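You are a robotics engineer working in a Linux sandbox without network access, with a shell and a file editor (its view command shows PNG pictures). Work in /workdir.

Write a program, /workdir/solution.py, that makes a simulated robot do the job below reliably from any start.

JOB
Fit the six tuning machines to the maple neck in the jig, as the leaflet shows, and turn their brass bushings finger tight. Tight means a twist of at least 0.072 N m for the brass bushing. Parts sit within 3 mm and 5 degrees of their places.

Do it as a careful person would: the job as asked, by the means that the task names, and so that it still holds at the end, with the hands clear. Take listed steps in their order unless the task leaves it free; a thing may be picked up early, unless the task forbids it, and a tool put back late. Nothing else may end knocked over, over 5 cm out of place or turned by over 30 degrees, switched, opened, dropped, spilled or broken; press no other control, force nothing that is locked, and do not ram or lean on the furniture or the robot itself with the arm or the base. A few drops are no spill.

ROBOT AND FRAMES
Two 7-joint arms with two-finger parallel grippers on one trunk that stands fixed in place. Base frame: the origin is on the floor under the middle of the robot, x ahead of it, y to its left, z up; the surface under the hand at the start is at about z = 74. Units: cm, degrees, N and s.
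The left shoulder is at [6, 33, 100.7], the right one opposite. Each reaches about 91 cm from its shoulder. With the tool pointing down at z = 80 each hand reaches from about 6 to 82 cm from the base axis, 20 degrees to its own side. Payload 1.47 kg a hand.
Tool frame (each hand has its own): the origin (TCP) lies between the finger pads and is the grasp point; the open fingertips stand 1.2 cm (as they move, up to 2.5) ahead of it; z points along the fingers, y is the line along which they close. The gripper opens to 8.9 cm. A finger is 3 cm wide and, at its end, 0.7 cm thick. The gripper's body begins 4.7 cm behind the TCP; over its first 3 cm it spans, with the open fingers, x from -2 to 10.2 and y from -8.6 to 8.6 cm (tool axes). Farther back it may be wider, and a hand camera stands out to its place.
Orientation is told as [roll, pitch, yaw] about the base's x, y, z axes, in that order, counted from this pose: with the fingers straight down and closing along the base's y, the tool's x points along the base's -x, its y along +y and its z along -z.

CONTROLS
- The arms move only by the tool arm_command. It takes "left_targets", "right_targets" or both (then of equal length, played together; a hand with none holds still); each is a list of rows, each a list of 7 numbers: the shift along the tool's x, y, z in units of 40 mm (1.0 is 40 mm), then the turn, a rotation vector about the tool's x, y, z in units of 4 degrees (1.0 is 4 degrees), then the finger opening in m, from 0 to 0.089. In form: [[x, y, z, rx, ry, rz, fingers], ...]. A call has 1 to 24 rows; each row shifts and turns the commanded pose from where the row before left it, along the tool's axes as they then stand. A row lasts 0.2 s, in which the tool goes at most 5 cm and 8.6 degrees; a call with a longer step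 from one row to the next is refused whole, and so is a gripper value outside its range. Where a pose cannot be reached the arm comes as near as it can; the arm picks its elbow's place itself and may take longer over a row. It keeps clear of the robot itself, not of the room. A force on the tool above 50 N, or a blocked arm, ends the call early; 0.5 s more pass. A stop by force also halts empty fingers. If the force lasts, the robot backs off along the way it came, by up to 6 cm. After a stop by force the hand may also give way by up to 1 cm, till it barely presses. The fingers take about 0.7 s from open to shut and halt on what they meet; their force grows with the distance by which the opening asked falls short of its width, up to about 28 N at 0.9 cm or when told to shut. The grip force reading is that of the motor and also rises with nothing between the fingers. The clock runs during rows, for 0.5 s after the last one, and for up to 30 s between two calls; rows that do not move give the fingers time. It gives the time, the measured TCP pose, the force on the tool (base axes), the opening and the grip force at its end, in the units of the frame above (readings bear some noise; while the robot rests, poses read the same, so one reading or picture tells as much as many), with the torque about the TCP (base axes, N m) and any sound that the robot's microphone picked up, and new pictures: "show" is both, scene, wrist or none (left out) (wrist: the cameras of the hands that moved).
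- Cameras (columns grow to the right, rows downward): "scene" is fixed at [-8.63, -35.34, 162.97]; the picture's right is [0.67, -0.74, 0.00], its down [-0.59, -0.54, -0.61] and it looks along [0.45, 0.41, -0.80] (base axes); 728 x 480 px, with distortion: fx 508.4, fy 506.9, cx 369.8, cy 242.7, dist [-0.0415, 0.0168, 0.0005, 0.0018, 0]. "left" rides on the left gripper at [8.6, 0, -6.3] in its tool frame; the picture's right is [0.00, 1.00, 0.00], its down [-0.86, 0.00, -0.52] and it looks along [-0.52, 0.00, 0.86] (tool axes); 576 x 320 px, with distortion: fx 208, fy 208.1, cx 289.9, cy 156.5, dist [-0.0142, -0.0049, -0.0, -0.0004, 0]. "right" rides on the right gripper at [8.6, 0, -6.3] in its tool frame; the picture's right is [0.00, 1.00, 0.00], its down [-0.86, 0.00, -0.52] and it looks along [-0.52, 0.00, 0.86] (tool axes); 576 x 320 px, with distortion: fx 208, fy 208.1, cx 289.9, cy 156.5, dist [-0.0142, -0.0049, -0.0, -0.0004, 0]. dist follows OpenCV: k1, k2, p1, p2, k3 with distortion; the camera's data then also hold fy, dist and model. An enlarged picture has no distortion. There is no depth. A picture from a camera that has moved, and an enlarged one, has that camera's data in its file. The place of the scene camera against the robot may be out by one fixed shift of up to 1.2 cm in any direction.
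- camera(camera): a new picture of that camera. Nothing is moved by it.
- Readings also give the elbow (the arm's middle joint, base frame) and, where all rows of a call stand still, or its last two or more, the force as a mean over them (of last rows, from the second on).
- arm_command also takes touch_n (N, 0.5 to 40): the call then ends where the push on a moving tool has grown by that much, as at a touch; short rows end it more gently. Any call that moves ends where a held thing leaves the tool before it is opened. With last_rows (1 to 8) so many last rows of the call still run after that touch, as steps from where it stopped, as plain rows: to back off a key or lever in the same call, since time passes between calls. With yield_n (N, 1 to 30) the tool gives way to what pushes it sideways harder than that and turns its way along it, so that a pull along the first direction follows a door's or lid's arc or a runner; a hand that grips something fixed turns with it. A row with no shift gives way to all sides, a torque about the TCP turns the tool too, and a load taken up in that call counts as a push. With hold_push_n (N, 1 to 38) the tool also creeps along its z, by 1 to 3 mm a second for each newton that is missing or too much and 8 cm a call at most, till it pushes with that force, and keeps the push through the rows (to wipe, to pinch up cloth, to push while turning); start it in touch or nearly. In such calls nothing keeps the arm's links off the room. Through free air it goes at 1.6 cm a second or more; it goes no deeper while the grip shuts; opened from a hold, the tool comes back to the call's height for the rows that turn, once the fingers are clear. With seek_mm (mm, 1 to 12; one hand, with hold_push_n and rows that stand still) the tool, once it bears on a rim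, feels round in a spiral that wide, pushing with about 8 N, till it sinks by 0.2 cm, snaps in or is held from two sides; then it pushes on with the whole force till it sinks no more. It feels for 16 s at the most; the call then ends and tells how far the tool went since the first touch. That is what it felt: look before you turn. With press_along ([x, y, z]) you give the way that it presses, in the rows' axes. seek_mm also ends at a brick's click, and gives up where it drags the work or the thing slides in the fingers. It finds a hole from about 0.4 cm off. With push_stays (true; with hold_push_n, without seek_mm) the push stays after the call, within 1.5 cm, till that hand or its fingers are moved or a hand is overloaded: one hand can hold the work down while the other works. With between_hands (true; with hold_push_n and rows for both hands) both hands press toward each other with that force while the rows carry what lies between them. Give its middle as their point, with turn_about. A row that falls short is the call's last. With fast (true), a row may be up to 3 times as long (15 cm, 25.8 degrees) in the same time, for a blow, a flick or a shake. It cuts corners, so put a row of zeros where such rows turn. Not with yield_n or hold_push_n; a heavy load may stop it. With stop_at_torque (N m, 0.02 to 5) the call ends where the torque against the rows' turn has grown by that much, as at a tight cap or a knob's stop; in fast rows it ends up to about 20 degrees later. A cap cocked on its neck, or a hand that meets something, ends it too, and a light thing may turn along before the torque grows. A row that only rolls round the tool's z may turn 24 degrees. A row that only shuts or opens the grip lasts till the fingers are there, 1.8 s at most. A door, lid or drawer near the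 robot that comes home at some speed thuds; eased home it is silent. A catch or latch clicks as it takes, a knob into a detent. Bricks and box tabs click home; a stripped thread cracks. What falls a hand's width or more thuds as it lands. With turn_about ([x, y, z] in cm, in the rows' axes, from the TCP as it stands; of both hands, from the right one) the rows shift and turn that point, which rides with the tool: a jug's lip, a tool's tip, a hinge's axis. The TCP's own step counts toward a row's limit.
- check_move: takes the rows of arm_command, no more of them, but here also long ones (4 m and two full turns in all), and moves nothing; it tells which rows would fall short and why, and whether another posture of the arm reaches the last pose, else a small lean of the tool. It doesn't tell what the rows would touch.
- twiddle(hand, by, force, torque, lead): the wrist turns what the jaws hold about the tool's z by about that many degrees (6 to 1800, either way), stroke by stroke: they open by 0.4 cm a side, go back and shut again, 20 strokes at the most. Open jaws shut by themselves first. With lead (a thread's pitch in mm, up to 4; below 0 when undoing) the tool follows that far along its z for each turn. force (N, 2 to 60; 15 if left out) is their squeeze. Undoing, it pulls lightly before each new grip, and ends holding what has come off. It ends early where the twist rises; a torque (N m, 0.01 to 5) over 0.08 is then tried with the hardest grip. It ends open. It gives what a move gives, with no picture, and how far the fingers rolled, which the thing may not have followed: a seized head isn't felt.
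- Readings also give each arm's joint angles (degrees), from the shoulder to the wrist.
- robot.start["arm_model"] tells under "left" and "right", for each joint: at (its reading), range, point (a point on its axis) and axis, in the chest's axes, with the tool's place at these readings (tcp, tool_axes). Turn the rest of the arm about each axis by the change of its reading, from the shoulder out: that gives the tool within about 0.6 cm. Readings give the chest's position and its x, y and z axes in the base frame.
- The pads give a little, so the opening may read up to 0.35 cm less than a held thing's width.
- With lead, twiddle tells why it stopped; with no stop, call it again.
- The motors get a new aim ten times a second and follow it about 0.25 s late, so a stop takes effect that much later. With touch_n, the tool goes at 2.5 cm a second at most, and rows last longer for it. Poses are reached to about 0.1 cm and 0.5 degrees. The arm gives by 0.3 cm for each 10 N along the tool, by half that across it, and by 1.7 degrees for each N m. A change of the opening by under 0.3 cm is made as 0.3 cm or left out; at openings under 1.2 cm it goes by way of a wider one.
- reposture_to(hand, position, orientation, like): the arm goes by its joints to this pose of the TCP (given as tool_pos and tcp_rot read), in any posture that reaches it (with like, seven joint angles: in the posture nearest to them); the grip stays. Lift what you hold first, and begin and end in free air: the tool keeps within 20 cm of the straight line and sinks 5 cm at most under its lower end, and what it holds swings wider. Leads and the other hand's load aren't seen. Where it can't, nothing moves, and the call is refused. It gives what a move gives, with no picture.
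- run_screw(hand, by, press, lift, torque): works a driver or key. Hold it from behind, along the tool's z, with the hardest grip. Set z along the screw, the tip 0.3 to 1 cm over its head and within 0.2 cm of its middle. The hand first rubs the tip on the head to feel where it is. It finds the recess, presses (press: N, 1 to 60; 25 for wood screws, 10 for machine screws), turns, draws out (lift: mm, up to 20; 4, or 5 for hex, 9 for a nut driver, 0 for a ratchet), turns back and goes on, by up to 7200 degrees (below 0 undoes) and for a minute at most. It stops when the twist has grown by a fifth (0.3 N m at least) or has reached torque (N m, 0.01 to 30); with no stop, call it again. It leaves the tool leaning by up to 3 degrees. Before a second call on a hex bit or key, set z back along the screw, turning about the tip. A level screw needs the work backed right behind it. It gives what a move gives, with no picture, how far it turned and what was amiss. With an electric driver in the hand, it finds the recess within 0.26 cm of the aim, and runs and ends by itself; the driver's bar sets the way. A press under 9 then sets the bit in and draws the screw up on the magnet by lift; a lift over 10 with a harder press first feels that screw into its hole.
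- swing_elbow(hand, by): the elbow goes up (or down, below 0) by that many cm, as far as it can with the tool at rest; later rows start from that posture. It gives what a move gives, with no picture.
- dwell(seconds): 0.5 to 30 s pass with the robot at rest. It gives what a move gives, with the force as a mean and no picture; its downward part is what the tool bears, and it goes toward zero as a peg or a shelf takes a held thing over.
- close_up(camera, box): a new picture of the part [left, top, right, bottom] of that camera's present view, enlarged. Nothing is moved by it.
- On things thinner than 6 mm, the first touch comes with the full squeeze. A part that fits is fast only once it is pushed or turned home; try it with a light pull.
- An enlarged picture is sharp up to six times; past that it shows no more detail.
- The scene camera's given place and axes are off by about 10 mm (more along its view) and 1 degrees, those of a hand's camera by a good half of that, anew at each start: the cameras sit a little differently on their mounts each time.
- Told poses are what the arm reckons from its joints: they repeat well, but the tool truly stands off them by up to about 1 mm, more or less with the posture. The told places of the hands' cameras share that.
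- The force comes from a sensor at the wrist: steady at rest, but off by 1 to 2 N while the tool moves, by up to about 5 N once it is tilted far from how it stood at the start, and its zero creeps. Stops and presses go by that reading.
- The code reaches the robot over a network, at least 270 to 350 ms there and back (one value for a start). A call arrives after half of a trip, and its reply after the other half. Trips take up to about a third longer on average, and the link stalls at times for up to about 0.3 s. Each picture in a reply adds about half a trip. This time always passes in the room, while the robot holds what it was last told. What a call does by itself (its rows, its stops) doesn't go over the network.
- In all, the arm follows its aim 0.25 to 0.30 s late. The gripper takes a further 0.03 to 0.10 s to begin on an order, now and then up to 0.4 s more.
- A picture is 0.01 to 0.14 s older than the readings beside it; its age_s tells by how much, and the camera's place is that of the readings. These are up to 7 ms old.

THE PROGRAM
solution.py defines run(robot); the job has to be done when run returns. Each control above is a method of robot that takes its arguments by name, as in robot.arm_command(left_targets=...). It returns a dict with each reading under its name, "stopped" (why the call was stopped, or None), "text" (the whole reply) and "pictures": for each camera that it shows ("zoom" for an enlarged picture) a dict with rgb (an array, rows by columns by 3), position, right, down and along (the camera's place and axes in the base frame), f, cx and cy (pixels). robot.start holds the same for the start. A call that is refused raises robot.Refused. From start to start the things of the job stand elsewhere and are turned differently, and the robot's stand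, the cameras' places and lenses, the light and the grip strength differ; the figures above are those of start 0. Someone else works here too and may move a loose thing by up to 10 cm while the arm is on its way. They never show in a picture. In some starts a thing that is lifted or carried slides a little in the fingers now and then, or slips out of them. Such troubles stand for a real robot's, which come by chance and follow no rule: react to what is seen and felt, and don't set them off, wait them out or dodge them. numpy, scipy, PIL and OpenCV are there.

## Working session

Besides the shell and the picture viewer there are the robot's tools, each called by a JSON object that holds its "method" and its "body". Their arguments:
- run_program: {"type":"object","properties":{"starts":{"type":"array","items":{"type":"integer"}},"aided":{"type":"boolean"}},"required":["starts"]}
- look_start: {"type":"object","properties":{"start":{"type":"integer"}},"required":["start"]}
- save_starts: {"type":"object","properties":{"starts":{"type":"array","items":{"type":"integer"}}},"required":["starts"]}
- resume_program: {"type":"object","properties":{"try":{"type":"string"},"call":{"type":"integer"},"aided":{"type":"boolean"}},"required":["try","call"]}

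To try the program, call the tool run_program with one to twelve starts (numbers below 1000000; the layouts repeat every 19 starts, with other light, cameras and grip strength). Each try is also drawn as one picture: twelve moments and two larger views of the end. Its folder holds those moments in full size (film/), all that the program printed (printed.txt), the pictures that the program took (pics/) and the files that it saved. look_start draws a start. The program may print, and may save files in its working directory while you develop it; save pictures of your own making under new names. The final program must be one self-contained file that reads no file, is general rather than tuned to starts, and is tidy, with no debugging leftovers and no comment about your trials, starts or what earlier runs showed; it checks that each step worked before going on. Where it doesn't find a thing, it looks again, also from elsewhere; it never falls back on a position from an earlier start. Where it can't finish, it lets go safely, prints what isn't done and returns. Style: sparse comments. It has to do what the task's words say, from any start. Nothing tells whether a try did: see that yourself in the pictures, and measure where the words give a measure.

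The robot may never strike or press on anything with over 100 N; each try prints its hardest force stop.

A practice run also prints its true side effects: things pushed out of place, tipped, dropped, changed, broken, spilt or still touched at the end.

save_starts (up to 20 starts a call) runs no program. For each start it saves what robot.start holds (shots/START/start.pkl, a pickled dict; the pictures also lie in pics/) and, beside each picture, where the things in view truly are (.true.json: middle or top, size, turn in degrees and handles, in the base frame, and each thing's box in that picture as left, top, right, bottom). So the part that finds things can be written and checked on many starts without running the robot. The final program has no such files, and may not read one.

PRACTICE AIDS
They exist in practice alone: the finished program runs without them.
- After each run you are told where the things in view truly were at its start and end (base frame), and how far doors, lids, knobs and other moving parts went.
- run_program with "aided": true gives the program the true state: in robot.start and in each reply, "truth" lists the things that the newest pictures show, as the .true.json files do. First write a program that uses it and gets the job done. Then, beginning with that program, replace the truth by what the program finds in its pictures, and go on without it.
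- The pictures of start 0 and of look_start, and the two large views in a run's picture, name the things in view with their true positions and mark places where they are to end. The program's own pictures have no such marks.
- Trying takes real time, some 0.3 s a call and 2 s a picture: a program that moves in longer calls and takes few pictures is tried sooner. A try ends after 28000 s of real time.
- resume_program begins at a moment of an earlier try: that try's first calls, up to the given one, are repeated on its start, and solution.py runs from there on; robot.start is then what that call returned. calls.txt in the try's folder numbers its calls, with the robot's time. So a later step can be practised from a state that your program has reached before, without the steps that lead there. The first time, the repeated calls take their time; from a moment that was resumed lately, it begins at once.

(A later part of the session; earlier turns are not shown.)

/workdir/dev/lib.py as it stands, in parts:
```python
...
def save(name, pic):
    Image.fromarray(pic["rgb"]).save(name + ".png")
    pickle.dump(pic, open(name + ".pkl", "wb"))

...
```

```bash
cd /workdir && cat src/c_view.py src/j_scout.py
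```

```text
# ---------------------------------------------------------------- pictures

CAMERA = (8.6, 0, -6.3)


def fingertip(opening):
    """How far the fingertips stand ahead of the TCP."""
    return float(np.interp(opening, [0, 0.6, 2, 3.5, 5, 7, 8.9], [2.42, 2.46, 2.5, 2.42, 2.25, 1.85, 1.2]))


def finger_boxes(opening):
    """(low corner, high corner) of the parts of both fingers, in the tool frame."""
    half, tip = opening / 2, fingertip(opening)
    one = [((-1.5, half, tip - 6), (1.5, half + 0.7, tip)),
           ((-1.5, half, tip - 6), (1.5, half + 1.45, tip - 2.4)),
           ((-1.9, half + 0.3, tip - 9), (1.9, half + 4.1, tip - 5.0))]
    other = [((a[0], -b[1], a[2]), (b[0], -a[1], b[2])) for a, b in one]
    return np.array(one + other)


def camera_pose(picture):
    u, _, vt = np.linalg.svd(np.stack([picture["right"], picture["down"], picture["along"]], 1))
    T = shift(picture["position"])
    T[:3, :3] = u @ vt
    return T


class View:
    """A picture from a hand camera, with the place it was taken from."""

    def __init__(self, picture, eye, opening):
        self.picture, self.eye, self.opening = picture, eye, opening
        self.rgb = picture["rgb"].astype(np.float32)
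        self.told = shift(-eye.offset) @ camera_pose(picture)
        self.tool = self.told @ inv(eye.mount)

    @property
    def camera(self):
        return self.told @ nudge(self.eye.error)

    def pixels(self, local):
        p = self.picture
        depth = np.maximum(local[..., 2], 0.5)
        x, y = local[..., 0] / depth, local[..., 1] / depth
        if "dist" in p:
            k1, k2, p1, p2, k3 = p["dist"]
            r2 = np.minimum(x * x + y * y, 3.5)
            gain = 1 + r2 * (k1 + r2 * (k2 + r2 * k3))
            x, y = (x * gain + 2 * p1 * x * y + p2 * (r2 + 2 * x * x),
                    y * gain + 2 * p2 * x * y + p1 * (r2 + 2 * y * y))
        return np.stack([p["cx"] + p["f"] * x, p["cy"] + p.get("fy", p["f"]) * y], -1)

    def project(self, points):
        return self.pixels(carry(inv(self.camera), points))

    def ray(self, pixel):
        p, local = self.picture, np.array([0.0, 0.0, 1.0])
        for _ in range(6):
            local[:2] += (pixel - self.pixels(local)) / p["f"]
        return self.camera[:3, :3] @ unit(local)

    def scale(self, point):
        """Pixels for each cm at that point."""
        return self.picture["f"] / max(carry(inv(self.camera), point)[2], 1.0)

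    def shows(self, points, margin=0.1):
        """Which of the points lie in the picture and not behind a finger."""
        uv = self.project(points)
        rows, columns = self.rgb.shape[:2]
        seen = (uv[..., 0] > 2) & (uv[..., 0] < columns - 3) & (uv[..., 1] > 2) & (uv[..., 1] < rows - 3)
        start = carry(inv(self.tool), spot(self.camera))
        way = carry(inv(self.tool), points) - start + 1e-9
        for low, high in finger_boxes(self.opening):
            a, b = (low - margin - start) / way, (high + margin - start) / way
            enter, leave = np.minimum(a, b).max(-1), np.maximum(a, b).min(-1)
            seen &= ~((enter < leave) & (enter < 1))
        return seen

    def sample(self, points, image=None):
        uv = self.project(points).astype(np.float32)
        return cv2.remap(self.rgb if image is None else image, uv[..., 0], uv[..., 1], cv2.INTER_LINEAR,
                         borderMode=cv2.BORDER_REPLICATE)


class Eye:
    """A hand camera: its told mount in the tool frame, and how far the true one is from that."""

    def __init__(self, picture, tool):
        self.lens = {key: value for key, value in picture.items() if key != "rgb"}
        self.rows, self.columns = picture["rgb"].shape[:2]
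        self.mount = shift(CAMERA) @ attitude(inv(tool) @ camera_pose(picture))
        self.offset = picture["position"] - carry(tool, CAMERA)
        self.error = np.zeros(6)
        self.table = None

    def compare(self, picture, tool):
        """Keep a running mean of how far the told places of camera and tool disagree."""
        self.offset = 0.8 * self.offset + 0.2 * (picture["position"] - carry(tool, CAMERA))

    def box(self, tool, point, width):
        """The part of the picture that spans that width around a point."""
        x, y, depth = carry(inv(tool @ self.mount @ nudge(self.error)), point)
        size = np.array([self.columns, self.rows])
        half = size / 2 * np.clip(width * self.lens["f"] / depth / self.columns, 1 / 6, 1)
        middle = np.array([self.lens["cx"], self.lens["cy"]]) + self.lens["f"] * np.array([x, y]) / depth
        middle = np.clip(middle, half, size - half)
        return [int(round(v)) for v in (*(middle - half), *(middle + half))]


class Chart:
    """A grid of cells on the xy plane of a pose; rows run along its x."""

    def __init__(self, T, xs, ys, cell):
        self.T, self.cell, self.corner = T, cell, np.array([xs[0], ys[0]], float)
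        x, y = np.meshgrid(np.arange(xs[0], xs[1], cell), np.arange(ys[0], ys[1], cell), indexing="ij")
        self.local = np.stack([x, y, 0 * x], -1)
        self.points = carry(T, self.local)
        self.shape = x.shape

    def point(self, row, column):
        return carry(self.T, np.r_[self.corner + self.cell * np.array([row, column]), 0])

    def fill(self, outline, value=1.0, image=None):
        image = np.zeros(self.shape, np.float32) if image is None else image
        corners = ((np.asarray(outline)[:, :2] - self.corner) / self.cell)[:, ::-1]
        return cv2.fillPoly(image, [np.round(corners * 16).astype(np.int32)], value, shift=4)


def blur(image, sigma):
    return cv2.GaussianBlur(image, (0, 0), sigma)


def chroma(rgb):
    """log(green / red) and log(green / blue); a colour cast only offsets them."""
    logs = np.log(rgb + 8.0)
    return np.stack([logs[..., 1] - logs[..., 0], logs[..., 1] - logs[..., 2]], -1)


def correlation(laid, seen, pattern, area):
    """How well a pattern, within its area, correlates with the seen cells around each cell."""
    def slide(a, b):
        return cv2.filter2D(a, -1, b, borderType=cv2.BORDER_CONSTANT)

    laid, pattern = (laid - (laid * seen).sum() / (seen.sum() + 1)) * seen, pattern * area
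    count = np.maximum(slide(seen, area), 1)
    s, t = slide(laid, area), slide(seen, pattern)
    spread = (np.maximum(slide(laid ** 2, area) - s * s / count, 0.003 * count)
              * np.maximum(slide(seen, pattern ** 2) - t * t / count, 0.003 * count))
    return (slide(laid, pattern) - s * t / count) / np.sqrt(spread) * np.sqrt(count / area.sum())


def best_match(view, chart, image, draw, angles, radius, screens=()):
    """Where a drawn pattern best correlates with a view laid on the chart: (score, pose)."""
    laid = view.sample(chart.points, image)
    seen = view.shows(chart.points, 0.5).astype(np.float32)
    for solid in screens:
        seen[solid.hides(chart.points - 1.5 * UP, spot(view.camera), 0.3)] = 0
    stamp = Chart(np.eye(4), (-radius, radius + 1e-6), (-radius, radius + 1e-6), chart.cell)
    best = (0.0, None)
    for angle in angles:
        pattern, area = draw(stamp, yawed(angle))
        score = correlation(laid, seen, blur(pattern, 1.0), area)
        row, column = np.unravel_index(score.argmax(), score.shape)
        if score[row, column] > best[0]:
            best = (float(score[row, column]), shift(chart.point(row, column)) @ attitude(chart.T) @ yawed(angle))
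    return best


# ---------------------------------------------------------------- fitting outlines to edges

ANY_EDGE, LIGHT_INSIDE, DARK_INSIDE, RED_INSIDE, RED_OUTSIDE, YELLOW_INSIDE = range(6)


def marks_on(loop, kind, spacing, inset=0.0):
    """Rows of (point, tangent, inward direction, kind of edge) along a closed loop."""
    loop = np.asarray(loop, float)
    ahead = np.roll(loop, -1, 0)
    axis = unit(np.cross(loop - loop.mean(0), ahead - loop.mean(0)).sum(0))
    rows, run = [], 0.0
    for a, b in zip(loop, ahead):
        length = norm(b - a) - 2 * inset
        count = int((run + length) / spacing) - int(run / spacing) if length > 0 else 0
        run += max(length, 0)
        along = unit(b - a)
        for k in range(count):
            rows.append(np.r_[a + along * (inset + length * (k + 0.5) / count), along, np.cross(axis, along), kind])
    return np.array(rows).reshape(-1, 10)


def flatten(points, eye):
    """Points as seen from the eye, on a plane square to the line of sight."""
    look = unit(points.mean(0) - eye) if points.ndim > 1 else unit(points - eye)
    local = (points - eye) @ swing(UP, look)[:3, :3]
    return (local[:, :2] / local[:, 2:]).astype(np.float32)


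def silhouette(solid, eye):
    return solid[cv2.convexHull(flatten(solid, eye) * 1000, returnPoints=False)[:, 0]]


def covered(points, solid, eye, margin=0.03):
    """Which points appear inside the outline of a convex solid, or within the margin of it."""
    flat = flatten(np.vstack([solid, points]), eye) * float(norm(solid.mean(0) - eye))
    hull = cv2.convexHull(flat[:len(solid)])
    return np.array([cv2.pointPolygonTest(hull, (float(u), float(v)), True) > -margin
                     for u, v in flat[len(solid):]], bool)


def find_edges(view, T, marks, reach):
    """For each mark in view: its point, the nearby edge's pixel, the normal there and whether there is one."""
    points = carry(T, marks[:, :3])
    seen = view.shows(points)
    marks, points = marks[seen], points[seen]
    if len(marks) == 0:
        return np.zeros((0, 3)), np.zeros((0, 2)), np.zeros((0, 2)), np.zeros(0, bool)
    uv = view.project(points)
    tangent = unit(view.project(points + 0.01 * marks[:, 3:6] @ T[:3, :3].T) - uv)
    inward = view.project(points + 0.01 * marks[:, 6:9] @ T[:3, :3].T) - uv
    normal = np.c_[-tangent[:, 1], tangent[:, 0]]
    normal *= np.where((normal * inward).sum(1) < 0, -1, 1)[:, None]
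    span = max(reach * view.scale(points.mean(0)), 2.0)
    steps = np.arange(-np.ceil(span) - 2, np.ceil(span) + 2.1, 0.5)
    lines = uv[:, None] + normal[:, None] * steps[None, :, None]
    profile = 0
    for side in (-1, 0, 1):
        q = (lines + side * tangent[:, None]).astype(np.float32)
        profile = profile + cv2.remap(view.rgb, q[..., 0], q[..., 1], cv2.INTER_CUBIC,
                                      borderMode=cv2.BORDER_REPLICATE) / 3
    slope = 2 * ndimage.gaussian_filter1d(profile, 1.6, axis=1, order=1)
    level = profile.mean(1, keepdims=True) + 8
    yellow = (slope[..., 1] / level[..., 1] - slope[..., 2] / level[..., 2]) * level[..., 1]
    light, red = slope.mean(2), slope[..., 0]
    strengths = np.stack([norm(slope, axis=2) / 1.5, light, -light, red, -red, yellow])
    strength = strengths[marks[:, 9].astype(int), np.arange(len(marks))]
    peak = (strength >= np.roll(strength, 1, 1)) & (strength >= np.roll(strength, -1, 1)) & (abs(steps) <= span)
    worth = np.where(peak, np.sqrt(np.maximum(strength, 0)) * np.exp(-0.5 * (steps / span) ** 2), 0)
    at = np.clip(worth.argmax(1), 1, len(steps) - 2)
    before, top, after = (strength[np.arange(len(marks)), at + k] for k in (-1, 0, 1))
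    offset = steps[at] + 0.5 * np.clip(0.5 * (before - after) / np.minimum(before - 2 * top + after, -1e-6), -1, 1)
    found = (worth.max(1) > 0) & (top > 1.2 + 0.012 * profile.mean((1, 2)))
    return marks[:, :3], uv + normal * offset[:, None], normal, found


def fit(views, marks_of, T, slack, reaches, about=(0, 0, 0), eye=None, axes=np.eye(4), screens=()):
    """Move a thing's pose until its marks lie on edges in all views: (pose, share of marks that do).

    slack says how far it may shift along and turn about the axes; with eye, the camera's mount is fitted too.
    """
    pivot = shift(carry(T, about)) @ attitude(axes)
    relative = inv(pivot) @ T
    slack = np.r_[slack, [0.6] * 6 if eye else []]
    values = np.r_[np.zeros(6), eye.error if eye else []]

    def moved(x):
        return pivot @ nudge(x) @ relative

    def edges(view, pose, reach):
        camera = spot(view.camera)
        marks = marks_of(carry(inv(pose), camera))
        for solid in screens:
            marks = marks[~solid.hides(carry(pose, marks[:, :3]), camera, solid.margin)]
        return find_edges(view, pose, marks, reach)

    def misses(x, found):
        pose = moved(x)
        if eye:
            eye.error = x[6:]
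        return np.concatenate([((view.project(carry(pose, points)) - edge) * normal).sum(1)[ok]
                               for view, (points, edge, normal, ok) in zip(views, found)])

    share = 0.0
    scale = np.mean([view.scale(spot(pivot)) for view in views])
    for reach in reaches:
        found = [edges(view, moved(values), reach) for view in views]
        for _ in range(4):
            miss = misses(values, found)
            if len(miss) < 12:
                return T, 0.0
            weight = 1 / (1 + (miss / max(0.5, reach * scale / 3)) ** 2)
            slopes = np.stack([(misses(values + 1e-3 * step, found) - miss) / 1e-3 for step in np.eye(len(values))], 1)
            weighted = slopes.T * weight / max(1.0, reach * scale / 3) ** 2
            values = values - np.linalg.solve(weighted @ slopes + np.diag(1 / slack ** 2),
                                              weighted @ miss + values / slack ** 2)
        share = (abs(misses(values, found)) < max(1.0, 0.04 * scale)).sum() / sum(len(f[3]) for f in found)
    return moved(values), float(share)


def best_fit(views, marks_of, starts, *arguments, **options):
    return max((fit(views, marks_of, T, *arguments, **options) for T in starts), key=lambda found: found[1])


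def nearby(T, view):
    """The pose, and the same a little nearer to the camera and farther from it."""
    return [shift(step * unit((spot(view.camera) - spot(T)) * (1, 1, 0))) @ T for step in (0, -0.15, 0.15)]


# ---------------------------------------------------------------- looking around

class Scout:
    """Keeps track of the things on the table with the hand cameras."""

    def __init__(self, robot):
        self.robot, self.room = robot, Room()
        self.left, self.right = Arm(robot, "left", self.room), Arm(robot, "right", self.room)
        self.arms = (self.left, self.right)
        self.missed, self.ready = None, False

    def use(self, arm):
        """Get the other arm out of the way."""
        (self.right if arm is self.left else self.left).park()
        return arm

    def arms_for(self, point):
        return self.arms if point[1] > 17 else self.arms[::-1]

    def find_the_jig(self):
        views = [arm.first_view for arm in self.arms]
        for x in (38, 50, 30, None):
            score, jig = max((find_jig(view, (52, 0), 36) for view in views), key=lambda found: found[0])
            if score > 0.45:
                return jig, views
            if x is None:
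                raise Trouble("the jig is nowhere to be seen")
            views = []
            for arm in self.arms:
                arm.move(raised(arm.pose, TABLE + 34), tool_pose((x, 18 * arm.side, TABLE + 34), 20 * arm.side, 15))
                views.append(arm.snap())

    def map_room(self, views):
        room = self.room
        room.edges = find_table(views, room.jig)
        score, leaflet = find_leaflet(views, room.jig)
        if score < 5:
            raise Trouble("the leaflet is nowhere to be seen")
        room.leaflet, _ = fit(views, lambda eye: SHEET_MARKS, leaflet, [1, 1, 0.01, 0.01, 0.01, 3], [1.0, 0.6])

    def calibrate(self, arm):
        """Find the true place of a hand's camera from views of the jig from several sides, and a touch on it."""
        jig, views = self.room.jig, []
        middle = carry(jig, (0, 0, PLATE_TOP))
        for yaw, pitch, aside in ((0, 14, -12), (90, 22, 0), (90, -12, 11), (-90, -8, 0), (-90, 14, -11), (-40, 5, 11)):
            views.append(arm.look(middle, 22, yaw * arm.side, pitch, 30, aside * arm.side))
        for reaches in ([1.2, 0.8, 0.5, 0.3, 0.15, 0.1], [1.8, 1.2, 0.8, 0.5, 0.5, 0.3, 0.15, 0.1]):
            arm.eye.error = np.zeros(6)
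            found, share = fit(views, jig_marks, jig, [2, 2, 1, 0.05, 0.05, 3], reaches, eye=arm.eye)
            if share > 0.7:
                break
        else:
            raise Trouble(f"the {arm.name} camera could not be calibrated on the jig")
        poses = [held_at(carry(found, (0, 0, PLATE_TOP)), tool_angles(arm.aim)[0] + angle)
                 for angle in sorted(range(-180, 180, 30), key=abs)]
        free = arm.leeway(shift(0, 0, 1) @ np.array(poses), arm.opening, self.room.furniture()) > 0.25
        if free.any():
            T = poses[free.argmax()]
            arm.travel(shift(0, 0, 1.5) @ T)
            found = raised(found, arm.touch(T, 0.9) - PLATE_TOP)
            arm.rise(3)
            found, _ = fit(views, jig_marks, found, [1, 1, 0.001, 0.05, 0.05, 1], [0.4, 0.25, 0.15, 0.1], eye=arm.eye)
        arm.jig = self.room.jig = shift(spot(found)) @ yawed(bearing(found[:3, 0]))

    def get_bearings(self):
        self.room.jig, views = self.find_the_jig()
        for view in views:
            view.eye.table = table_colour(view, self.room.jig)
        self.map_room(views)
        for arm in self.arms:
            arm.opening = 2.2
            arm.park()
        for arm in self.arms:
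            self.calibrate(self.use(arm))
            views.append(arm.look(carry(self.room.jig, (-2, 28 * arm.side + 10, 0)), 40, 0, 12, 200))
        self.map_room(views)
        self.locate_neck(views[2])
        self.room.clutter = [solid for view in views[2:] for solid in peg_boards(view, self.room)]
        for view in self.glances((90, point) for point in self.tiles()):
            self.take_in(view)
            if all(len(self.room.loose(kind, SURE)) >= len(POSTS) for kind in (Tuner, Bushing)):
                break
        self.ready = True

    def locate_neck(self, view=None):
        room = self.room
        for y, yaw in ((30, 0), (15, 40), (45, -40), (-20, 0), (None, None)):
            if view is not None:
                score, pose = find_neck(view, room)
                if score > 0.6:
                    pose, share = fit([view], Neck.marks, pose, [1, 1, 0.02, 0.02, 0.02, 3], [1.2, 0.8, 0.5, 0.3],
                                      Neck.middle, screens=room.furniture())
                    if share > 0.85:
                        room.neck = Part(Neck, pose)
                        return
            if y is None:
                raise Trouble("the neck is nowhere to be seen")
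            point = carry(room.jig, (-6, y, 0))
            view = self.use(self.arms_for(point)[0]).look(point, 40, yaw, 12, 200)

    def take_in(self, view):
        room = self.room
        for kind in (Tuner, Bushing):
            for part in spot_parts(view, kind, room):
                same = [other for other in room.loose(kind) if overlap(part, other)]
                if all(other.score < part.score for other in same):
                    room.parts = [other for other in room.parts if other not in same] + [part]

    def tiles(self):
        """Points that cover the table, row after row from its right end."""
        near, far, right, left = self.room.edges
        points = [carry(self.room.jig, (x, y, 0)) for row, y in enumerate(np.arange(right + 8, left, 13))
                  for x in (far - 14, near + 12)[::(-1) ** row]]
        return [point for point in points if self.room.furniture()[len(JIG)].distance(point + UP) > -3]

    def glances(self, stations):
        """Views of one point after another, each from its side."""
        for yaw, point in stations:
            with contextlib.suppress(NoWay):
                yield self.use(self.arms_for(point)[0]).look(point, 27, yaw, 0, 40)

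    def hunt(self, kind, stations, wanted):
        """Look for parts that may lie in any way on anything; returns whether that many loose ones are known."""
        room, guesses, tried = self.room, [], []

        def follow_up(bar):
            for part in sorted(guesses, key=lambda part: -part.score):
                if part.score > bar and not any(overlap(part, other) for other in tried + room.loose(kind, SURE)):
                    tried.append(part)
                    with contextlib.suppress(NoWay):
                        if self.inspect(part) and len(room.loose(kind, SURE)) >= wanted:
                            return True
            return False

        for view in self.glances(stations):
            guesses += spot_parts(view, kind, room, dropped=True)
            if follow_up(SURE):
                return True
        return follow_up(0)

    def forget(self, part):
        """Give up a part that is not where it was taken to be; it is looked for nearby before the next step."""
        self.room.parts.remove(part)
        self.missed = part.kind, part.middle

    def find_missed(self):
        if self.missed:
            (kind, point), self.missed = self.missed, None
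            point = point * (1, 1, 0) + TABLE * UP
            self.hunt(kind, [(yaw, point + 4 * heading(yaw)) for yaw in (90, 0, -90, 180)],
                      len(POSTS) - len(self.room.fitted(kind)))

    def next_part(self, kind):
        """Parts on the jig come first, then upright ones near to it, and those that gave trouble last."""
        room = self.room
        points = [spot(room.jig)] + self.tiles()
        if not room.loose(kind) and not any(self.hunt(kind, [(yaw, point) for point in points], 1)
                                            for yaw in (90, -90, 0, 180)):
            raise Stuck(f"no more {kind.name} is to be found")
        return min(room.loose(kind), key=lambda part: (
            part.middle[2] < room.jig[2, 3] + FLOOR + 0.3 or part.failures > 3, part.score < SURE, part.failures // 2,
            tilt(part.pose) > 20, norm(part.middle - spot(room.jig))))

    def inspect(self, part):
        """See from two sides how a part lies, and in doubt from two more; returns whether it is there."""
        room, arm, kind = self.room, self.use(self.arms_for(part.middle)[0]), part.kind
        away = bearing(part.middle - arm.shoulder) + 180
        side = np.sign(arm.wrist(arm.aim)) or 1
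        for angles in ((130, 50), (-25, -105)):
            views = [arm.look(part.middle, 19, away + side * angle, 0, 14) for angle in angles]
            pose, share = identify(views, kind, part.middle, room.fitted(kind))
            if not 0.4 < share < 0.7:
                break
        if share < 0.65:
            return False
        part.put(settled(kind, pose, arm.jig[2, 3]))
        part.score = INSPECTED
        room.parts = [part] + [other for other in room.parts if other is not part and (other.place is not None or not (
            norm(other.anchor - part.anchor) < 0.8 if other.score == INSPECTED else overlap(part, other)))]
        for view in views:
            self.take_in(view)
        return True

    def confirm(self, part):
        if not self.inspect(part):
            self.forget(part)
            raise Trouble(f"a {part.kind.name} is not where it was")
```

{"method": "run_program", "body": {"starts": [352,353,354,355,356,357,358,359,360,361,362,363]}}

```text
start 352: the program ran to its end; ended at 1469 s after 658 calls; force stops 0; side effects: none; picture: runs/042_start352/film.png
truly, at the start (base frame, cm): maple neck middle [38.5, 19.7, 75.4], turned -90.0 degrees; tuning machine middle [46.4, 10.9, 75.9], turned 174.0 degrees; tuning machine middle [35.3, -35.1, 75.9], turned -106.0 degrees; tuning machine middle [52.8, -23.5, 75.9], turned -70.0 degrees; tuning machine middle [67.7, -19.7, 75.9], turned -109.0 degrees; tuning machine middle [46.5, -27.6, 75.9], turned 174.0 degrees; tuning machine middle [68.0, -33.3, 75.9], turned 83.0 degrees; brass bushing middle [31.4, -22.5, 74.7], turned 124.0 degrees; brass bushing middle [47.1, -17.8, 74.7], turned 87.0 degrees; brass bushing middle [64.3, -14.0, 74.7], turned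 135.0 degrees; brass bushing middle [51.6, -32.5, 74.7], turned 119.0 degrees; brass bushing middle [31.3, 3.2, 74.7], turned 77.0 degrees; brass bushing middle [49.3, -12.9, 74.7], turned -47.0 degrees; leaflet middle [73.5, 11.4, 87.3], turned -88.0 degrees; small peg board middle [38.5, -21.0, 74.9], turned -90.0 degrees
truly, at the end (base frame, cm): maple neck middle [53.5, 19.6, 79.0], turned -90.0 degrees; tuning machine middle [57.1, 1.7, 78.3], turned -90.0 degrees; tuning machine middle [49.9, -5.3, 78.3], turned 90.0 degrees; tuning machine middle [57.1, -2.1, 78.3], turned -91.0 degrees; tuning machine middle [57.1, -5.9, 78.3], turned -92.0 degrees; tuning machine middle [49.9, 2.3, 78.3], turned 89.0 degrees; tuning machine middle [49.9, -1.5, 78.3], turned 88.0 degrees; brass bushing middle [51.4, -1.8, 78.9], turned 102.0 degrees; brass bushing middle [55.6, -5.6, 78.9], turned 67.0 degrees; brass bushing middle [55.6, -1.8, 78.9], turned 123.0 degrees; brass bushing middle [51.4, -5.6, 78.9], turned 123.0 degrees; brass bushing middle [51.4, 2.0, 78.9], turned 32.0 degrees; brass bushing middle [55.6, 2.0, 78.9], turned -76.0 degrees; small peg board middle [38.5, -21.0, 74.9], turned -90.0 degrees
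the tuning machine slipped out of the fingers; trying again
the tuning machine slipped out of the fingers; trying again

start 353: the program ran to its end; ended at 1517 s after 726 calls; force stops 0; side effects: none; picture: runs/042_start353/film.png
truly, at the start (base frame, cm): maple neck middle [35.4, 29.3, 75.4], turned -100.0 degrees; tuning machine middle [39.9, -38.0, 75.9], turned -120.0 degrees; tuning machine middle [32.8, -37.2, 75.9], turned -79.0 degrees; tuning machine middle [53.2, -19.8, 75.9], turned 4.0 degrees; tuning machine middle [54.6, -29.3, 75.9], turned -92.0 degrees; tuning machine middle [47.0, -28.0, 75.9], turned -137.0 degrees; tuning machine middle [47.3, -19.3, 75.9], turned -144.0 degrees; brass bushing middle [45.8, -14.2, 74.7], turned -90.0 degrees; brass bushing middle [58.7, -22.2, 74.7], turned -170.0 degrees; brass bushing middle [28.5, -10.0, 74.7], turned 163.0 degrees; brass bushing middle [40.7, -22.7, 74.7], turned 1.0 degrees; brass bushing middle [35.3, -4.5, 74.7], turned -99.0 degrees; brass bushing middle [41.5, -18.1, 74.7], turned -43.0 degrees; small peg board middle [33.5, -21.0, 74.9], turned -90.0 degrees; leaflet middle [68.1, 8.4, 87.3], turned -91.0 degrees
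truly, at the end (base frame, cm): maple neck middle [48.5, 19.6, 79.0], turned -90.0 degrees; tuning machine middle [44.9, -1.5, 78.3], turned 88.0 degrees; tuning machine middle [44.9, -5.3, 78.3], turned 88.0 degrees; tuning machine middle [52.1, -2.1, 78.3], turned -90.0 degrees; tuning machine middle [44.9, 2.3, 78.3], turned 88.0 degrees; tuning machine middle [52.1, -5.9, 78.3], turned -90.0 degrees; tuning machine middle [52.1, 1.7, 78.3], turned -91.0 degrees; brass bushing middle [50.6, 2.0, 78.9], turned -101.0 degrees; brass bushing middle [46.4, -1.8, 78.9], turned -176.0 degrees; brass bushing middle [50.6, -5.6, 78.9], turned 120.0 degrees; brass bushing middle [46.4, 2.0, 78.9], turned 1.0 degrees; brass bushing middle [46.4, -5.6, 78.9], turned -180.0 degrees; brass bushing middle [50.6, -1.8, 78.9], turned -56.0 degrees; small peg board middle [33.5, -21.0, 74.9], turned -90.0 degrees; leaflet middle [68.1, 8.4, 87.3], turned -91.0 degrees
a bushing has moved; trying again
a bushing is not where it was; trying again

start 354: the program ran to its end; ended at 1284 s after 577 calls; force stops 0; side effects: none; picture: runs/042_start354/film.png
truly, at the start (base frame, cm): maple neck middle [43.0, 22.9, 75.4], turned -85.0 degrees; tuning machine middle [52.6, -13.4, 75.9], turned -118.0 degrees; tuning machine middle [61.8, -27.8, 75.9], turned -156.0 degrees; tuning machine middle [52.2, -22.5, 75.9], turned 11.0 degrees; tuning machine middle [79.3, -17.8, 75.9], turned 117.0 degrees; tuning machine middle [47.9, -38.2, 75.9], turned -149.0 degrees; tuning machine middle [65.1, -39.9, 75.9], turned -157.0 degrees; brass bushing middle [68.4, -24.3, 74.7], turned 20.0 degrees; brass bushing middle [54.4, -40.2, 74.7], turned 92.0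 degrees; brass bushing middle [42.1, -10.7, 74.7], turned 132.0 degrees; brass bushing middle [38.1, -10.7, 74.7], turned -6.0 degrees; brass bushing middle [70.6, -16.5, 74.7], turned -80.0 degrees; brass bushing middle [67.9, -30.4, 74.7], turned 33.0 degrees; small peg board middle [43.5, -21.0, 74.9], turned -90.0 degrees
truly, at the end (base frame, cm): maple neck middle [58.5, 19.6, 79.0], turned -90.0 degrees; tuning machine middle [62.1, 1.7, 78.3], turned -92.0 degrees; tuning machine middle [62.1, -5.9, 78.3], turned -91.0 degrees; tuning machine middle [62.1, -2.1, 78.3], turned -92.0 degrees; tuning machine middle [54.9, 2.3, 78.3], turned 88.0 degrees; tuning machine middle [54.9, -1.6, 78.3], turned 89.0 degrees; tuning machine middle [54.9, -5.4, 78.3], turned 89.0 degrees; brass bushing middle [56.4, 2.0, 78.9], turned 22.0 degrees; brass bushing middle [56.4, -5.7, 78.9], turned 110.0 degrees; brass bushing middle [60.6, -5.6, 78.9], turned 93.0 degrees; brass bushing middle [60.6, -1.8, 78.9], turned -44.0 degrees; brass bushing middle [60.6, 2.0, 78.9], turned -86.0 degrees; brass bushing middle [56.4, -1.9, 78.9], turned 30.0 degrees; small peg board middle [43.5, -21.0, 74.9], turned -90.0 degrees

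start 355: the program ran to its end; ended at 1749 s after 725 calls; force stops 0; side effects: none; picture: runs/042_start355/film.png
truly, at the start (base frame, cm): maple neck middle [40.9, 30.5, 75.4], turned -97.0 degrees; tuning machine middle [37.3, -2.4, 75.9], turned 96.0 degrees; tuning machine middle [72.3, -18.2, 75.9], turned 150.0 degrees; tuning machine middle [74.0, -30.2, 75.9], turned 19.0 degrees; tuning machine middle [49.7, -9.9, 75.9], turned -98.0 degrees; tuning machine middle [44.2, -37.0, 75.9], turned -177.0 degrees; tuning machine middle [59.8, -31.6, 75.9], turned 159.0 degrees; brass bushing middle [52.7, -17.4, 74.7], turned -42.0 degrees; brass bushing middle [56.8, -6.8, 74.7], turned -174.0 degrees; brass bushing middle [44.8, -2.5, 74.7], turned -54.0 degrees; brass bushing middle [38.6, -31.0, 74.7], turned -138.0 degrees; brass bushing middle [62.7, -8.7, 74.7], turned 115.0 degrees; brass bushing middle [37.6, -25.2, 74.7], turned 104.0 degrees; small peg board middle [38.5, -16.0, 74.9], turned -90.0 degrees; leaflet middle [74.4, 16.1, 87.3], turned -92.0 degrees
truly, at the end (base frame, cm): maple neck middle [53.5, 24.6, 79.0], turned -90.0 degrees; tuning machine middle [57.1, 2.9, 78.3], turned -91.0 degrees; tuning machine middle [57.1, -0.9, 78.3], turned -90.0 degrees; tuning machine middle [49.9, 3.5, 78.3], turned 89.0 degrees; tuning machine middle [57.1, 6.7, 78.3], turned -92.0 degrees; tuning machine middle [49.9, -0.4, 78.3], turned 89.0 degrees; tuning machine middle [49.9, 7.2, 78.3], turned 90.0 degrees; brass bushing middle [55.6, -0.6, 78.9], turned -58.0 degrees; brass bushing middle [55.6, 7.0, 78.9], turned 158.0 degrees; brass bushing middle [51.4, 3.2, 78.9], turned -93.0 degrees; brass bushing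 middle [51.4, -0.7, 78.9], turned -135.0 degrees; brass bushing middle [55.6, 3.2, 78.9], turned 86.0 degrees; brass bushing middle [51.4, 7.0, 78.9], turned 107.0 degrees; small peg board middle [38.5, -16.0, 74.9], turned -90.0 degrees
a tuning machine has moved; trying again
a tuning machine is not where it was; trying again
a tuning machine is not where it was; trying again

start 356: the program ran to its end; ended at 1299 s after 614 calls; force stops 0; side effects: none; picture: runs/042_start356/film.png
truly, at the start (base frame, cm): maple neck middle [36.2, 36.2, 75.4], turned -90.0 degrees; tuning machine middle [38.6, 1.4, 75.9], turned -80.0 degrees; tuning machine middle [77.7, -15.6, 75.9], turned -91.0 degrees; tuning machine middle [66.8, -11.5, 75.9], turned 96.0 degrees; tuning machine middle [49.8, -5.5, 75.9], turned 106.0 degrees; tuning machine middle [42.6, -28.4, 75.9], turned 144.0 degrees; tuning machine middle [45.9, -13.4, 75.9], turned -2.0 degrees; brass bushing middle [51.3, -15.2, 74.7], turned -6.0 degrees; brass bushing middle [59.4, -4.3, 74.7], turned 51.0 degrees; brass bushing middle [49.8, -0.1, 74.7], turned 131.0 degrees; brass bushing middle [57.9, -12.4, 74.7], turned 36.0 degrees; brass bushing middle [55.9, -8.4, 74.7], turned -109.0 degrees; brass bushing middle [55.9, -24.0, 74.7], turned -130.0 degrees; small peg board middle [38.5, -11.0, 74.9], turned -90.0 degrees; leaflet middle [73.0, 13.7, 87.3], turned -89.0 degrees
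truly, at the end (base frame, cm): maple neck middle [53.5, 29.6, 79.0], turned -90.0 degrees; tuning machine middle [57.1, 7.9, 78.3], turned -91.0 degrees; tuning machine middle [49.9, 8.5, 78.3], turned 88.0 degrees; tuning machine middle [49.9, 12.2, 78.3], turned 89.0 degrees; tuning machine middle [57.1, 11.7, 78.3], turned -91.0 degrees; tuning machine middle [49.9, 4.6, 78.3], turned 90.0 degrees; tuning machine middle [57.1, 4.1, 78.3], turned -91.0 degrees; brass bushing middle [51.4, 8.2, 78.9], turned -20.0 degrees; brass bushing middle [55.6, 8.2, 78.9], turned 32.0 degrees; brass bushing middle [55.6, 12.0, 78.9], turned 107.0 degrees; brass bushing middle [51.4, 12.0, 78.9], turned 34.0 degrees; brass bushing middle [55.6, 4.4, 78.9], turned -134.0 degrees; brass bushing middle [51.4, 4.3, 78.9], turned -136.0 degrees; small peg board middle [38.5, -11.0, 74.9], turned -90.0 degrees
the tuning machine slipped out of the fingers; trying again

start 357: the program ran to its end; ended at 1428 s after 659 calls; force stops 0; side effects: none; picture: runs/042_start357/film.png
truly, at the start (base frame, cm): maple neck middle [34.2, 29.9, 75.4], turned -90.0 degrees; tuning machine middle [48.7, -26.8, 75.9], turned 166.0 degrees; tuning machine middle [31.9, -6.7, 75.9], turned 147.0 degrees; tuning machine middle [62.6, -15.1, 75.9], turned -137.0 degrees; tuning machine middle [39.0, -7.2, 75.9], turned 96.0 degrees; tuning machine middle [56.6, -23.2, 75.9], turned 17.0 degrees; tuning machine middle [48.7, -13.2, 75.9], turned -76.0 degrees; brass bushing middle [41.3, -22.9, 74.7], turned -70.0 degrees; brass bushing middle [44.2, -28.8, 74.7], turned 145.0 degrees; brass bushing middle [53.8, -6.9, 74.7], turned -13.0 degrees; brass bushing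 middle [30.2, -19.6, 75.7], turned -105.0 degrees; brass bushing middle [33.4, -15.3, 75.7], turned -25.0 degrees; brass bushing middle [45.5, -6.6, 74.7], turned -160.0 degrees; small peg board middle [33.1, -20.7, 74.9], turned -80.0 degrees; leaflet middle [67.1, 11.9, 87.3], turned -87.0 degrees
truly, at the end (base frame, cm): maple neck middle [48.5, 24.6, 79.0], turned -90.0 degrees; tuning machine middle [44.9, -0.3, 78.3], turned 87.0 degrees; tuning machine middle [52.1, -0.9, 78.3], turned -91.0 degrees; tuning machine middle [44.9, 7.3, 78.3], turned 87.0 degrees; tuning machine middle [52.1, 6.7, 78.3], turned -92.0 degrees; tuning machine middle [44.9, 3.5, 78.3], turned 87.0 degrees; tuning machine middle [52.1, 2.9, 78.3], turned -91.0 degrees; brass bushing middle [50.6, -0.6, 78.9], turned -72.0 degrees; brass bushing middle [46.4, 7.0, 78.9], turned 143.0 degrees; brass bushing middle [50.6, 3.2, 78.9], turned -30.0 degrees; brass bushing middle [46.4, -0.6, 78.9], turned -119.0 degrees; brass bushing middle [46.4, 3.2, 78.9], turned -51.0 degrees; brass bushing middle [50.6, 7.0, 78.9], turned 179.0 degrees; small peg board middle [33.1, -20.7, 74.9], turned -80.0 degrees; leaflet middle [67.1, 11.9, 87.3], turned -87.0 degrees

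start 358: the program ran to its end; ended at 1423 s after 655 calls; force stops 0; side effects: none; picture: runs/042_start358/film.png
truly, at the start (base frame, cm): maple neck middle [33.8, 19.1, 75.4], turned -90.0 degrees; tuning machine middle [62.8, -21.2, 75.9], turned 136.0 degrees; tuning machine middle [41.1, -40.7, 75.9], turned 142.0 degrees; tuning machine middle [53.3, -17.3, 75.9], turned 177.0 degrees; tuning machine middle [68.4, -14.6, 75.9], turned 118.0 degrees; tuning machine middle [51.9, -35.5, 75.9], turned 104.0 degrees; tuning machine middle [44.7, -22.0, 75.9], turned 94.0 degrees; brass bushing middle [50.1, -10.2, 74.7], turned 138.0 degrees; brass bushing middle [52.4, -29.0, 74.7], turned 54.0 degrees; brass bushing middle [26.7, -2.7, 74.7], turned -118.0 degrees; brass bushing middle [32.6, -27.2, 75.7], turned -95.0 degrees; brass bushing middle [40.2, 15.4, 74.7], turned -88.0 degrees; brass bushing middle [43.4, -14.1, 74.7], turned 50.0 degrees; leaflet middle [68.6, 11.1, 87.3], turned -92.0 degrees; small peg board middle [34.1, -21.3, 74.9], turned -110.0 degrees
truly, at the end (base frame, cm): maple neck middle [48.5, 19.6, 79.0], turned -90.0 degrees; tuning machine middle [44.9, 2.2, 78.3], turned 89.0 degrees; tuning machine middle [44.9, -5.4, 78.3], turned 89.0 degrees; tuning machine middle [52.1, 1.7, 78.3], turned -92.0 degrees; tuning machine middle [52.1, -5.9, 78.3], turned -90.0 degrees; tuning machine middle [44.9, -1.6, 78.3], turned 89.0 degrees; tuning machine middle [52.1, -2.1, 78.3], turned -90.0 degrees; brass bushing middle [50.6, 2.0, 78.9], turned 118.0 degrees; brass bushing middle [46.4, -1.8, 78.9], turned 60.0 degrees; brass bushing middle [46.4, 2.0, 78.9], turned -165.0 degrees; brass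 bushing middle [46.4, -5.6, 78.9], turned -104.0 degrees; brass bushing middle [50.6, -5.6, 78.9], turned -131.0 degrees; brass bushing middle [50.6, -1.8, 78.9], turned 33.0 degrees; small peg board middle [34.1, -21.3, 74.9], turned -110.0 degrees; leaflet middle [68.6, 11.1, 87.3], turned -92.0 degrees

start 359: the program ran to its end; ended at 1648 s after 769 calls; force stops 0; side effects: none; picture: runs/042_start359/film.png
truly, at the start (base frame, cm): maple neck middle [37.0, 29.2, 75.4], turned -93.0 degrees; tuning machine middle [50.5, -9.3, 75.9], turned 157.0 degrees; tuning machine middle [50.5, -23.6, 75.9], turned 68.0 degrees; tuning machine middle [35.1, -29.6, 75.9], turned -134.0 degrees; tuning machine middle [72.0, -11.3, 75.9], turned -155.0 degrees; tuning machine middle [58.0, -9.2, 75.9], turned 101.0 degrees; tuning machine middle [70.5, -25.5, 75.9], turned 79.0 degrees; brass bushing middle [46.1, 13.1, 74.7], turned -106.0 degrees; brass bushing middle [51.1, -14.9, 74.7], turned 52.0 degrees; brass bushing middle [32.8, -4.6, 74.7], turned 69.0 degrees; brass bushing middle [36.8, -24.1, 74.7], turned -101.0 degrees; brass bushing middle [63.5, -18.2, 74.7], turned -24.0 degrees; brass bushing middle [34.3, -14.7, 75.7], turned 110.0 degrees; small peg board middle [37.1, -13.6, 74.9], turned -87.0 degrees; leaflet middle [72.3, 16.0, 87.3], turned -86.0 degrees
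truly, at the end (base frame, cm): maple neck middle [53.5, 24.6, 79.0], turned -90.0 degrees; tuning machine middle [57.1, 6.7, 78.3], turned -91.0 degrees; tuning machine middle [49.9, 7.3, 78.3], turned 88.0 degrees; tuning machine middle [49.9, -0.3, 78.3], turned 87.0 degrees; tuning machine middle [57.1, -0.9, 78.3], turned -90.0 degrees; tuning machine middle [57.1, 2.9, 78.3], turned -91.0 degrees; tuning machine middle [49.9, 3.5, 78.3], turned 87.0 degrees; brass bushing middle [51.4, -0.6, 78.9], turned -153.0 degrees; brass bushing middle [55.6, 7.0, 78.9], turned 31.0 degrees; brass bushing middle [55.6, 3.2, 78.9], turned -47.0 degrees; brass bushing middle [51.4, 3.2, 78.9], turned -101.0 degrees; brass bushing middle [55.6, -0.7, 78.9], turned -29.0 degrees; brass bushing middle [51.4, 7.0, 78.9], turned 87.0 degrees; small peg board middle [37.1, -13.6, 74.9], turned -87.0 degrees
the tuning machine slipped out of the fingers; trying again
a tuning machine has moved; trying again
a tuning machine is not where it was; trying again

start 360: the program ran to its end; ended at 1493 s after 681 calls; force stops 0; side effects: none; picture: runs/042_start360/film.png
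truly, at the start (base frame, cm): maple neck middle [35.5, 22.3, 75.4], turned 81.0 degrees; tuning machine middle [48.2, -15.1, 75.9], turned -99.0 degrees; tuning machine middle [58.1, -33.4, 75.9], turned -23.0 degrees; tuning machine middle [65.9, -16.6, 75.9], turned -1.0 degrees; tuning machine middle [55.1, -25.5, 75.9], turned -177.0 degrees; tuning machine middle [48.9, -38.7, 75.9], turned -124.0 degrees; tuning machine middle [45.3, -28.5, 75.9], turned 40.0 degrees; brass bushing middle [39.2, -30.6, 74.7], turned 82.0 degrees; brass bushing middle [47.7, -22.7, 74.7], turned -176.0 degrees; brass bushing middle [40.2, -12.0, 74.7], turned -92.0 degrees; brass bushing middle [35.9, -25.6, 74.7], turned -25.0 degrees; brass bushing middle [32.3, -12.1, 75.7], turned 169.0 degrees; brass bushing middle [62.0, -17.5, 74.7], turned -117.0 degrees; small peg board middle [32.3, -15.2, 74.9], turned -103.0 degrees; leaflet middle [66.7, 11.0, 87.3], turned -85.0 degrees
truly, at the end (base frame, cm): maple neck middle [48.5, 19.7, 79.0], turned -90.0 degrees; tuning machine middle [52.1, 1.7, 78.3], turned -92.0 degrees; tuning machine middle [44.9, 2.3, 78.3], turned 87.0 degrees; tuning machine middle [44.9, -5.3, 78.3], turned 87.0 degrees; tuning machine middle [52.1, -2.1, 78.3], turned -92.0 degrees; tuning machine middle [44.9, -1.5, 78.3], turned 87.0 degrees; tuning machine middle [52.1, -5.9, 78.3], turned -92.0 degrees; brass bushing middle [46.4, 2.0, 78.9], turned 82.0 degrees; brass bushing middle [50.6, -5.6, 78.9], turned 160.0 degrees; brass bushing middle [46.4, -5.6, 78.9], turned -120.0 degrees; brass bushing middle [46.4, -1.8, 78.9], turned -34.0 degrees; brass bushing middle [50.6, 2.0, 78.9], turned 138.0 degrees; brass bushing middle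 [50.6, -1.8, 78.9], turned -111.0 degrees; small peg board middle [32.3, -15.2, 74.9], turned -103.0 degrees; leaflet middle [66.7, 11.0, 87.3], turned -85.0 degrees
a tuning machine has moved; trying again
a tuning machine is not where it was; trying again

start 361: the program ran to its end; ended at 1405 s after 609 calls; force stops 0; side effects: none; picture: runs/042_start361/film.png
truly, at the start (base frame, cm): maple neck middle [30.7, 23.9, 75.4], turned -93.0 degrees; tuning machine middle [38.6, -10.4, 75.9], turned 80.0 degrees; tuning machine middle [23.8, -32.4, 75.9], turned 95.0 degrees; tuning machine middle [66.8, -18.4, 75.9], turned 140.0 degrees; tuning machine middle [54.3, -31.7, 75.9], turned -34.0 degrees; tuning machine middle [57.4, -8.9, 75.9], turned 169.0 degrees; tuning machine middle [50.5, -15.1, 75.9], turned 114.0 degrees; brass bushing middle [42.7, -33.1, 74.7], turned 171.0 degrees; brass bushing middle [41.7, -16.6, 74.7], turned -98.0 degrees; brass bushing middle [22.4, -4.9, 74.7], turned -60.0 degrees; brass bushing middle [42.1, -27.1, 74.7], turned 109.0 degrees; brass bushing middle [23.0, 13.6, 74.7], turned 94.0 degrees; brass bushing middle [42.1, -20.3, 74.7], turned -83.0 degrees; leaflet middle [63.5, 23.2, 87.3], turned -88.0 degrees; small peg board middle [28.5, -16.0, 74.9], turned -90.0 degrees
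truly, at the end (base frame, cm): maple neck middle [43.5, 24.6, 79.0], turned -90.0 degrees; tuning machine middle [47.1, 6.7, 78.3], turned -93.0 degrees; tuning machine middle [39.9, -0.3, 78.3], turned 89.0 degrees; tuning machine middle [39.9, 7.3, 78.3], turned 88.0 degrees; tuning machine middle [39.9, 3.4, 78.3], turned 89.0 degrees; tuning machine middle [47.1, 2.9, 78.3], turned -93.0 degrees; tuning machine middle [47.1, -0.9, 78.3], turned -91.0 degrees; brass bushing middle [41.4, 3.2, 78.9], turned 178.0 degrees; brass bushing middle [45.6, 7.0, 78.9], turned -105.0 degrees; brass bushing middle [45.6, 3.2, 78.9], turned -101.0 degrees; brass bushing middle [41.4, 7.0, 78.9], turned 122.0 degrees; brass bushing middle [41.4, -0.6, 78.9], turned 27.0 degrees; brass bushing middle [45.6, -0.7, 78.9], turned -91.0 degrees; small peg board middle [28.5, -16.0, 74.9], turned -90.0 degrees; leaflet middle [63.5, 23.2, 87.3], turned -88.0 degrees

start 362: the program ran to its end; ended at 1698 s after 764 calls; force stops 0; side effects: none; picture: runs/042_start362/film.png
truly, at the start (base frame, cm): maple neck middle [38.6, 40.4, 75.4], turned -87.0 degrees; tuning machine middle [40.8, -22.5, 75.9], turned 135.0 degrees; tuning machine middle [47.7, -7.9, 75.9], turned 154.0 degrees; tuning machine middle [73.7, -2.0, 75.9], turned 45.0 degrees; tuning machine middle [54.7, 2.6, 75.9], turned -129.0 degrees; tuning machine middle [40.3, 6.8, 75.9], turned 21.0 degrees; tuning machine middle [60.8, -7.2, 75.9], turned -173.0 degrees; brass bushing middle [45.5, 24.2, 74.7], turned -14.0 degrees; brass bushing middle [73.8, -14.1, 74.7], turned 145.0 degrees; brass bushing middle [48.5, -2.0, 74.7], turned 24.0 degrees; brass bushing middle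 [66.0, -7.8, 74.7], turned 111.0 degrees; brass bushing middle [34.2, -18.9, 74.7], turned 17.0 degrees; brass bushing middle [46.9, -17.1, 74.7], turned -85.0 degrees; small peg board middle [38.5, -6.0, 74.9], turned -90.0 degrees; leaflet middle [71.7, 27.0, 87.3], turned -87.0 degrees
truly, at the end (base frame, cm): maple neck middle [53.5, 34.7, 79.0], turned -90.0 degrees; tuning machine middle [49.9, 13.5, 78.3], turned 87.0 degrees; tuning machine middle [57.1, 9.1, 78.3], turned -93.0 degrees; tuning machine middle [49.9, 17.3, 78.3], turned 87.0 degrees; tuning machine middle [49.9, 9.7, 78.3], turned 87.0 degrees; tuning machine middle [57.1, 16.7, 78.3], turned -92.0 degrees; tuning machine middle [57.1, 12.9, 78.3], turned -93.0 degrees; brass bushing middle [51.4, 9.4, 78.9], turned -127.0 degrees; brass bushing middle [51.4, 17.0, 78.9], turned 148.0 degrees; brass bushing middle [55.6, 17.0, 78.9], turned 2.0 degrees; brass bushing middle [55.6, 13.2, 78.9], turned 107.0 degrees; brass bushing middle [51.4, 13.2, 78.9], turned -5.0 degrees; brass bushing middle [55.6, 9.4, 78.9], turned -88.0 degrees; small peg board middle [38.5, -6.0, 74.9], turned -90.0 degrees; leaflet middle [71.7, 27.0, 87.3], turned -87.0 degrees
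the tuning machine slipped out of the fingers; trying again
the tuning machine slipped out of the fingers; trying again
a bushing has moved; trying again
a bushing is not where it was; trying again

start 363: the program ran to its end; ended at 1570 s after 729 calls; force stops 0; side effects: none; picture: runs/042_start363/film.png
truly, at the start (base frame, cm): maple neck middle [36.6, 26.5, 75.4], turned -94.0 degrees; tuning machine middle [51.0, -10.6, 75.9], turned 14.0 degrees; tuning machine middle [53.7, -2.2, 75.9], turned 138.0 degrees; tuning machine middle [49.9, -24.6, 75.9], turned -47.0 degrees; tuning machine middle [67.0, -8.9, 75.9], turned 16.0 degrees; tuning machine middle [37.1, -27.3, 75.9], turned 98.0 degrees; tuning machine middle [43.1, -10.5, 75.9], turned -131.0 degrees; brass bushing middle [30.4, -24.2, 74.7], turned 126.0 degrees; brass bushing middle [37.4, -5.5, 75.7], turned -46.0 degrees; brass bushing middle [26.9, 14.7, 74.7], turned -63.0 degrees; brass bushing middle [38.7, -21.5, 74.7], turned -87.0 degrees; brass bushing middle [26.0, 9.5, 74.7], turned -59.0 degrees; brass bushing middle [44.1, -25.7, 74.7], turned -63.0 degrees; small peg board middle [34.1, -11.3, 74.9], turned -86.0 degrees; leaflet middle [69.1, 17.9, 87.3], turned -91.0 degrees
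truly, at the end (base frame, cm): maple neck middle [48.5, 29.6, 79.0], turned -90.0 degrees; tuning machine middle [52.1, 7.9, 78.3], turned -90.0 degrees; tuning machine middle [52.1, 11.7, 78.3], turned -93.0 degrees; tuning machine middle [44.9, 4.6, 78.3], turned 89.0 degrees; tuning machine middle [44.9, 12.2, 78.3], turned 89.0 degrees; tuning machine middle [44.9, 8.5, 78.3], turned 87.0 degrees; tuning machine middle [52.1, 4.1, 78.3], turned -91.0 degrees; brass bushing middle [46.4, 4.4, 78.9], turned 123.0 degrees; brass bushing middle [50.6, 12.0, 78.9], turned -78.0 degrees; brass bushing middle [50.6, 4.4, 78.9], turned -121.0 degrees; brass bushing middle [46.4, 12.0, 78.9], turned -90.0 degrees; brass bushing middle [50.6, 8.2, 78.9], turned -103.0 degrees; brass bushing middle [46.4, 8.2, 78.9], turned -57.0 degrees; small peg board middle [34.1, -11.3, 74.9], turned -86.0 degrees; leaflet middle [69.1, 17.9, 87.3], turned -91.0 degrees
a tuning machine has moved; trying again
a tuning machine is not where it was; trying again
the tuning machine slipped out of the fingers; trying again
the tuning machine slipped out of the fingers; trying again
the tuning machine slipped out of the fingers; trying again
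```

```bash
cd /workdir && md5sum solution.py runs/041_start340/solution.py runs/042_start363/solution.py && cat runs/04[12]_start*/printed.txt | sort | uniq -c && echo tries with slips: $(grep -l slipped runs/04[12]_start*/printed.txt | wc -l) && echo tries with moved: $(grep -l "moved\|not where" runs/04[12]_start*/printed.txt | wc -l) && ls runs/042_start363/film | tail -4 && python3 - <<'EOF'
import glob
from PIL import Image, ImageDraw
runs=sorted(glob.glob('runs/04[12]_start*'))
A=Image.new('RGB',(6*320,4*200)); B=Image.new('RGB',(6*320,4*178))
for k,r in enumerate(runs):
    f=Image.open(r+'/film.png').convert('RGB').crop((960,400,1280,600))
    ImageDraw.Draw(f).text((280,186),r[-3:],fill='yellow'); A.paste(f,(k%6*320,k//6*200))
    p=sorted(glob.glob(r+'/pics/*.png')+glob.glob(r+'/pics/*.jpg'))[-1]
    g=Image.open(p).convert('RGB').resize((320,178)); ImageDraw.Draw(g).text((4,4),r[-3:],fill='yellow'); B.paste(g,(k%6*320,k//6*178))
A.save('/tmp/ends.png'); B.save('/tmp/last.png')
EOF
```

```text
c7f8542863b6a3e4063c9ad2fefba09e  solution.py
c7f8542863b6a3e4063c9ad2fefba09e  runs/041_start340/solution.py
c7f8542863b6a3e4063c9ad2fefba09e  runs/042_start363/solution.py
      3 a bushing has moved; trying again
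      3 a bushing is not where it was; trying again
      7 a tuning machine has moved; trying again
     10 a tuning machine is not where it was; trying again
      2 the bushing slipped out of the fingers; trying again
      1 the tuning machine is not down in its pocket; trying again
     12 the tuning machine slipped out of the fingers; trying again
tries with slips: 9
tries with moved: 11
08_915s.png
09_1128s.png
10_1322s.png
11_1570s.png
```

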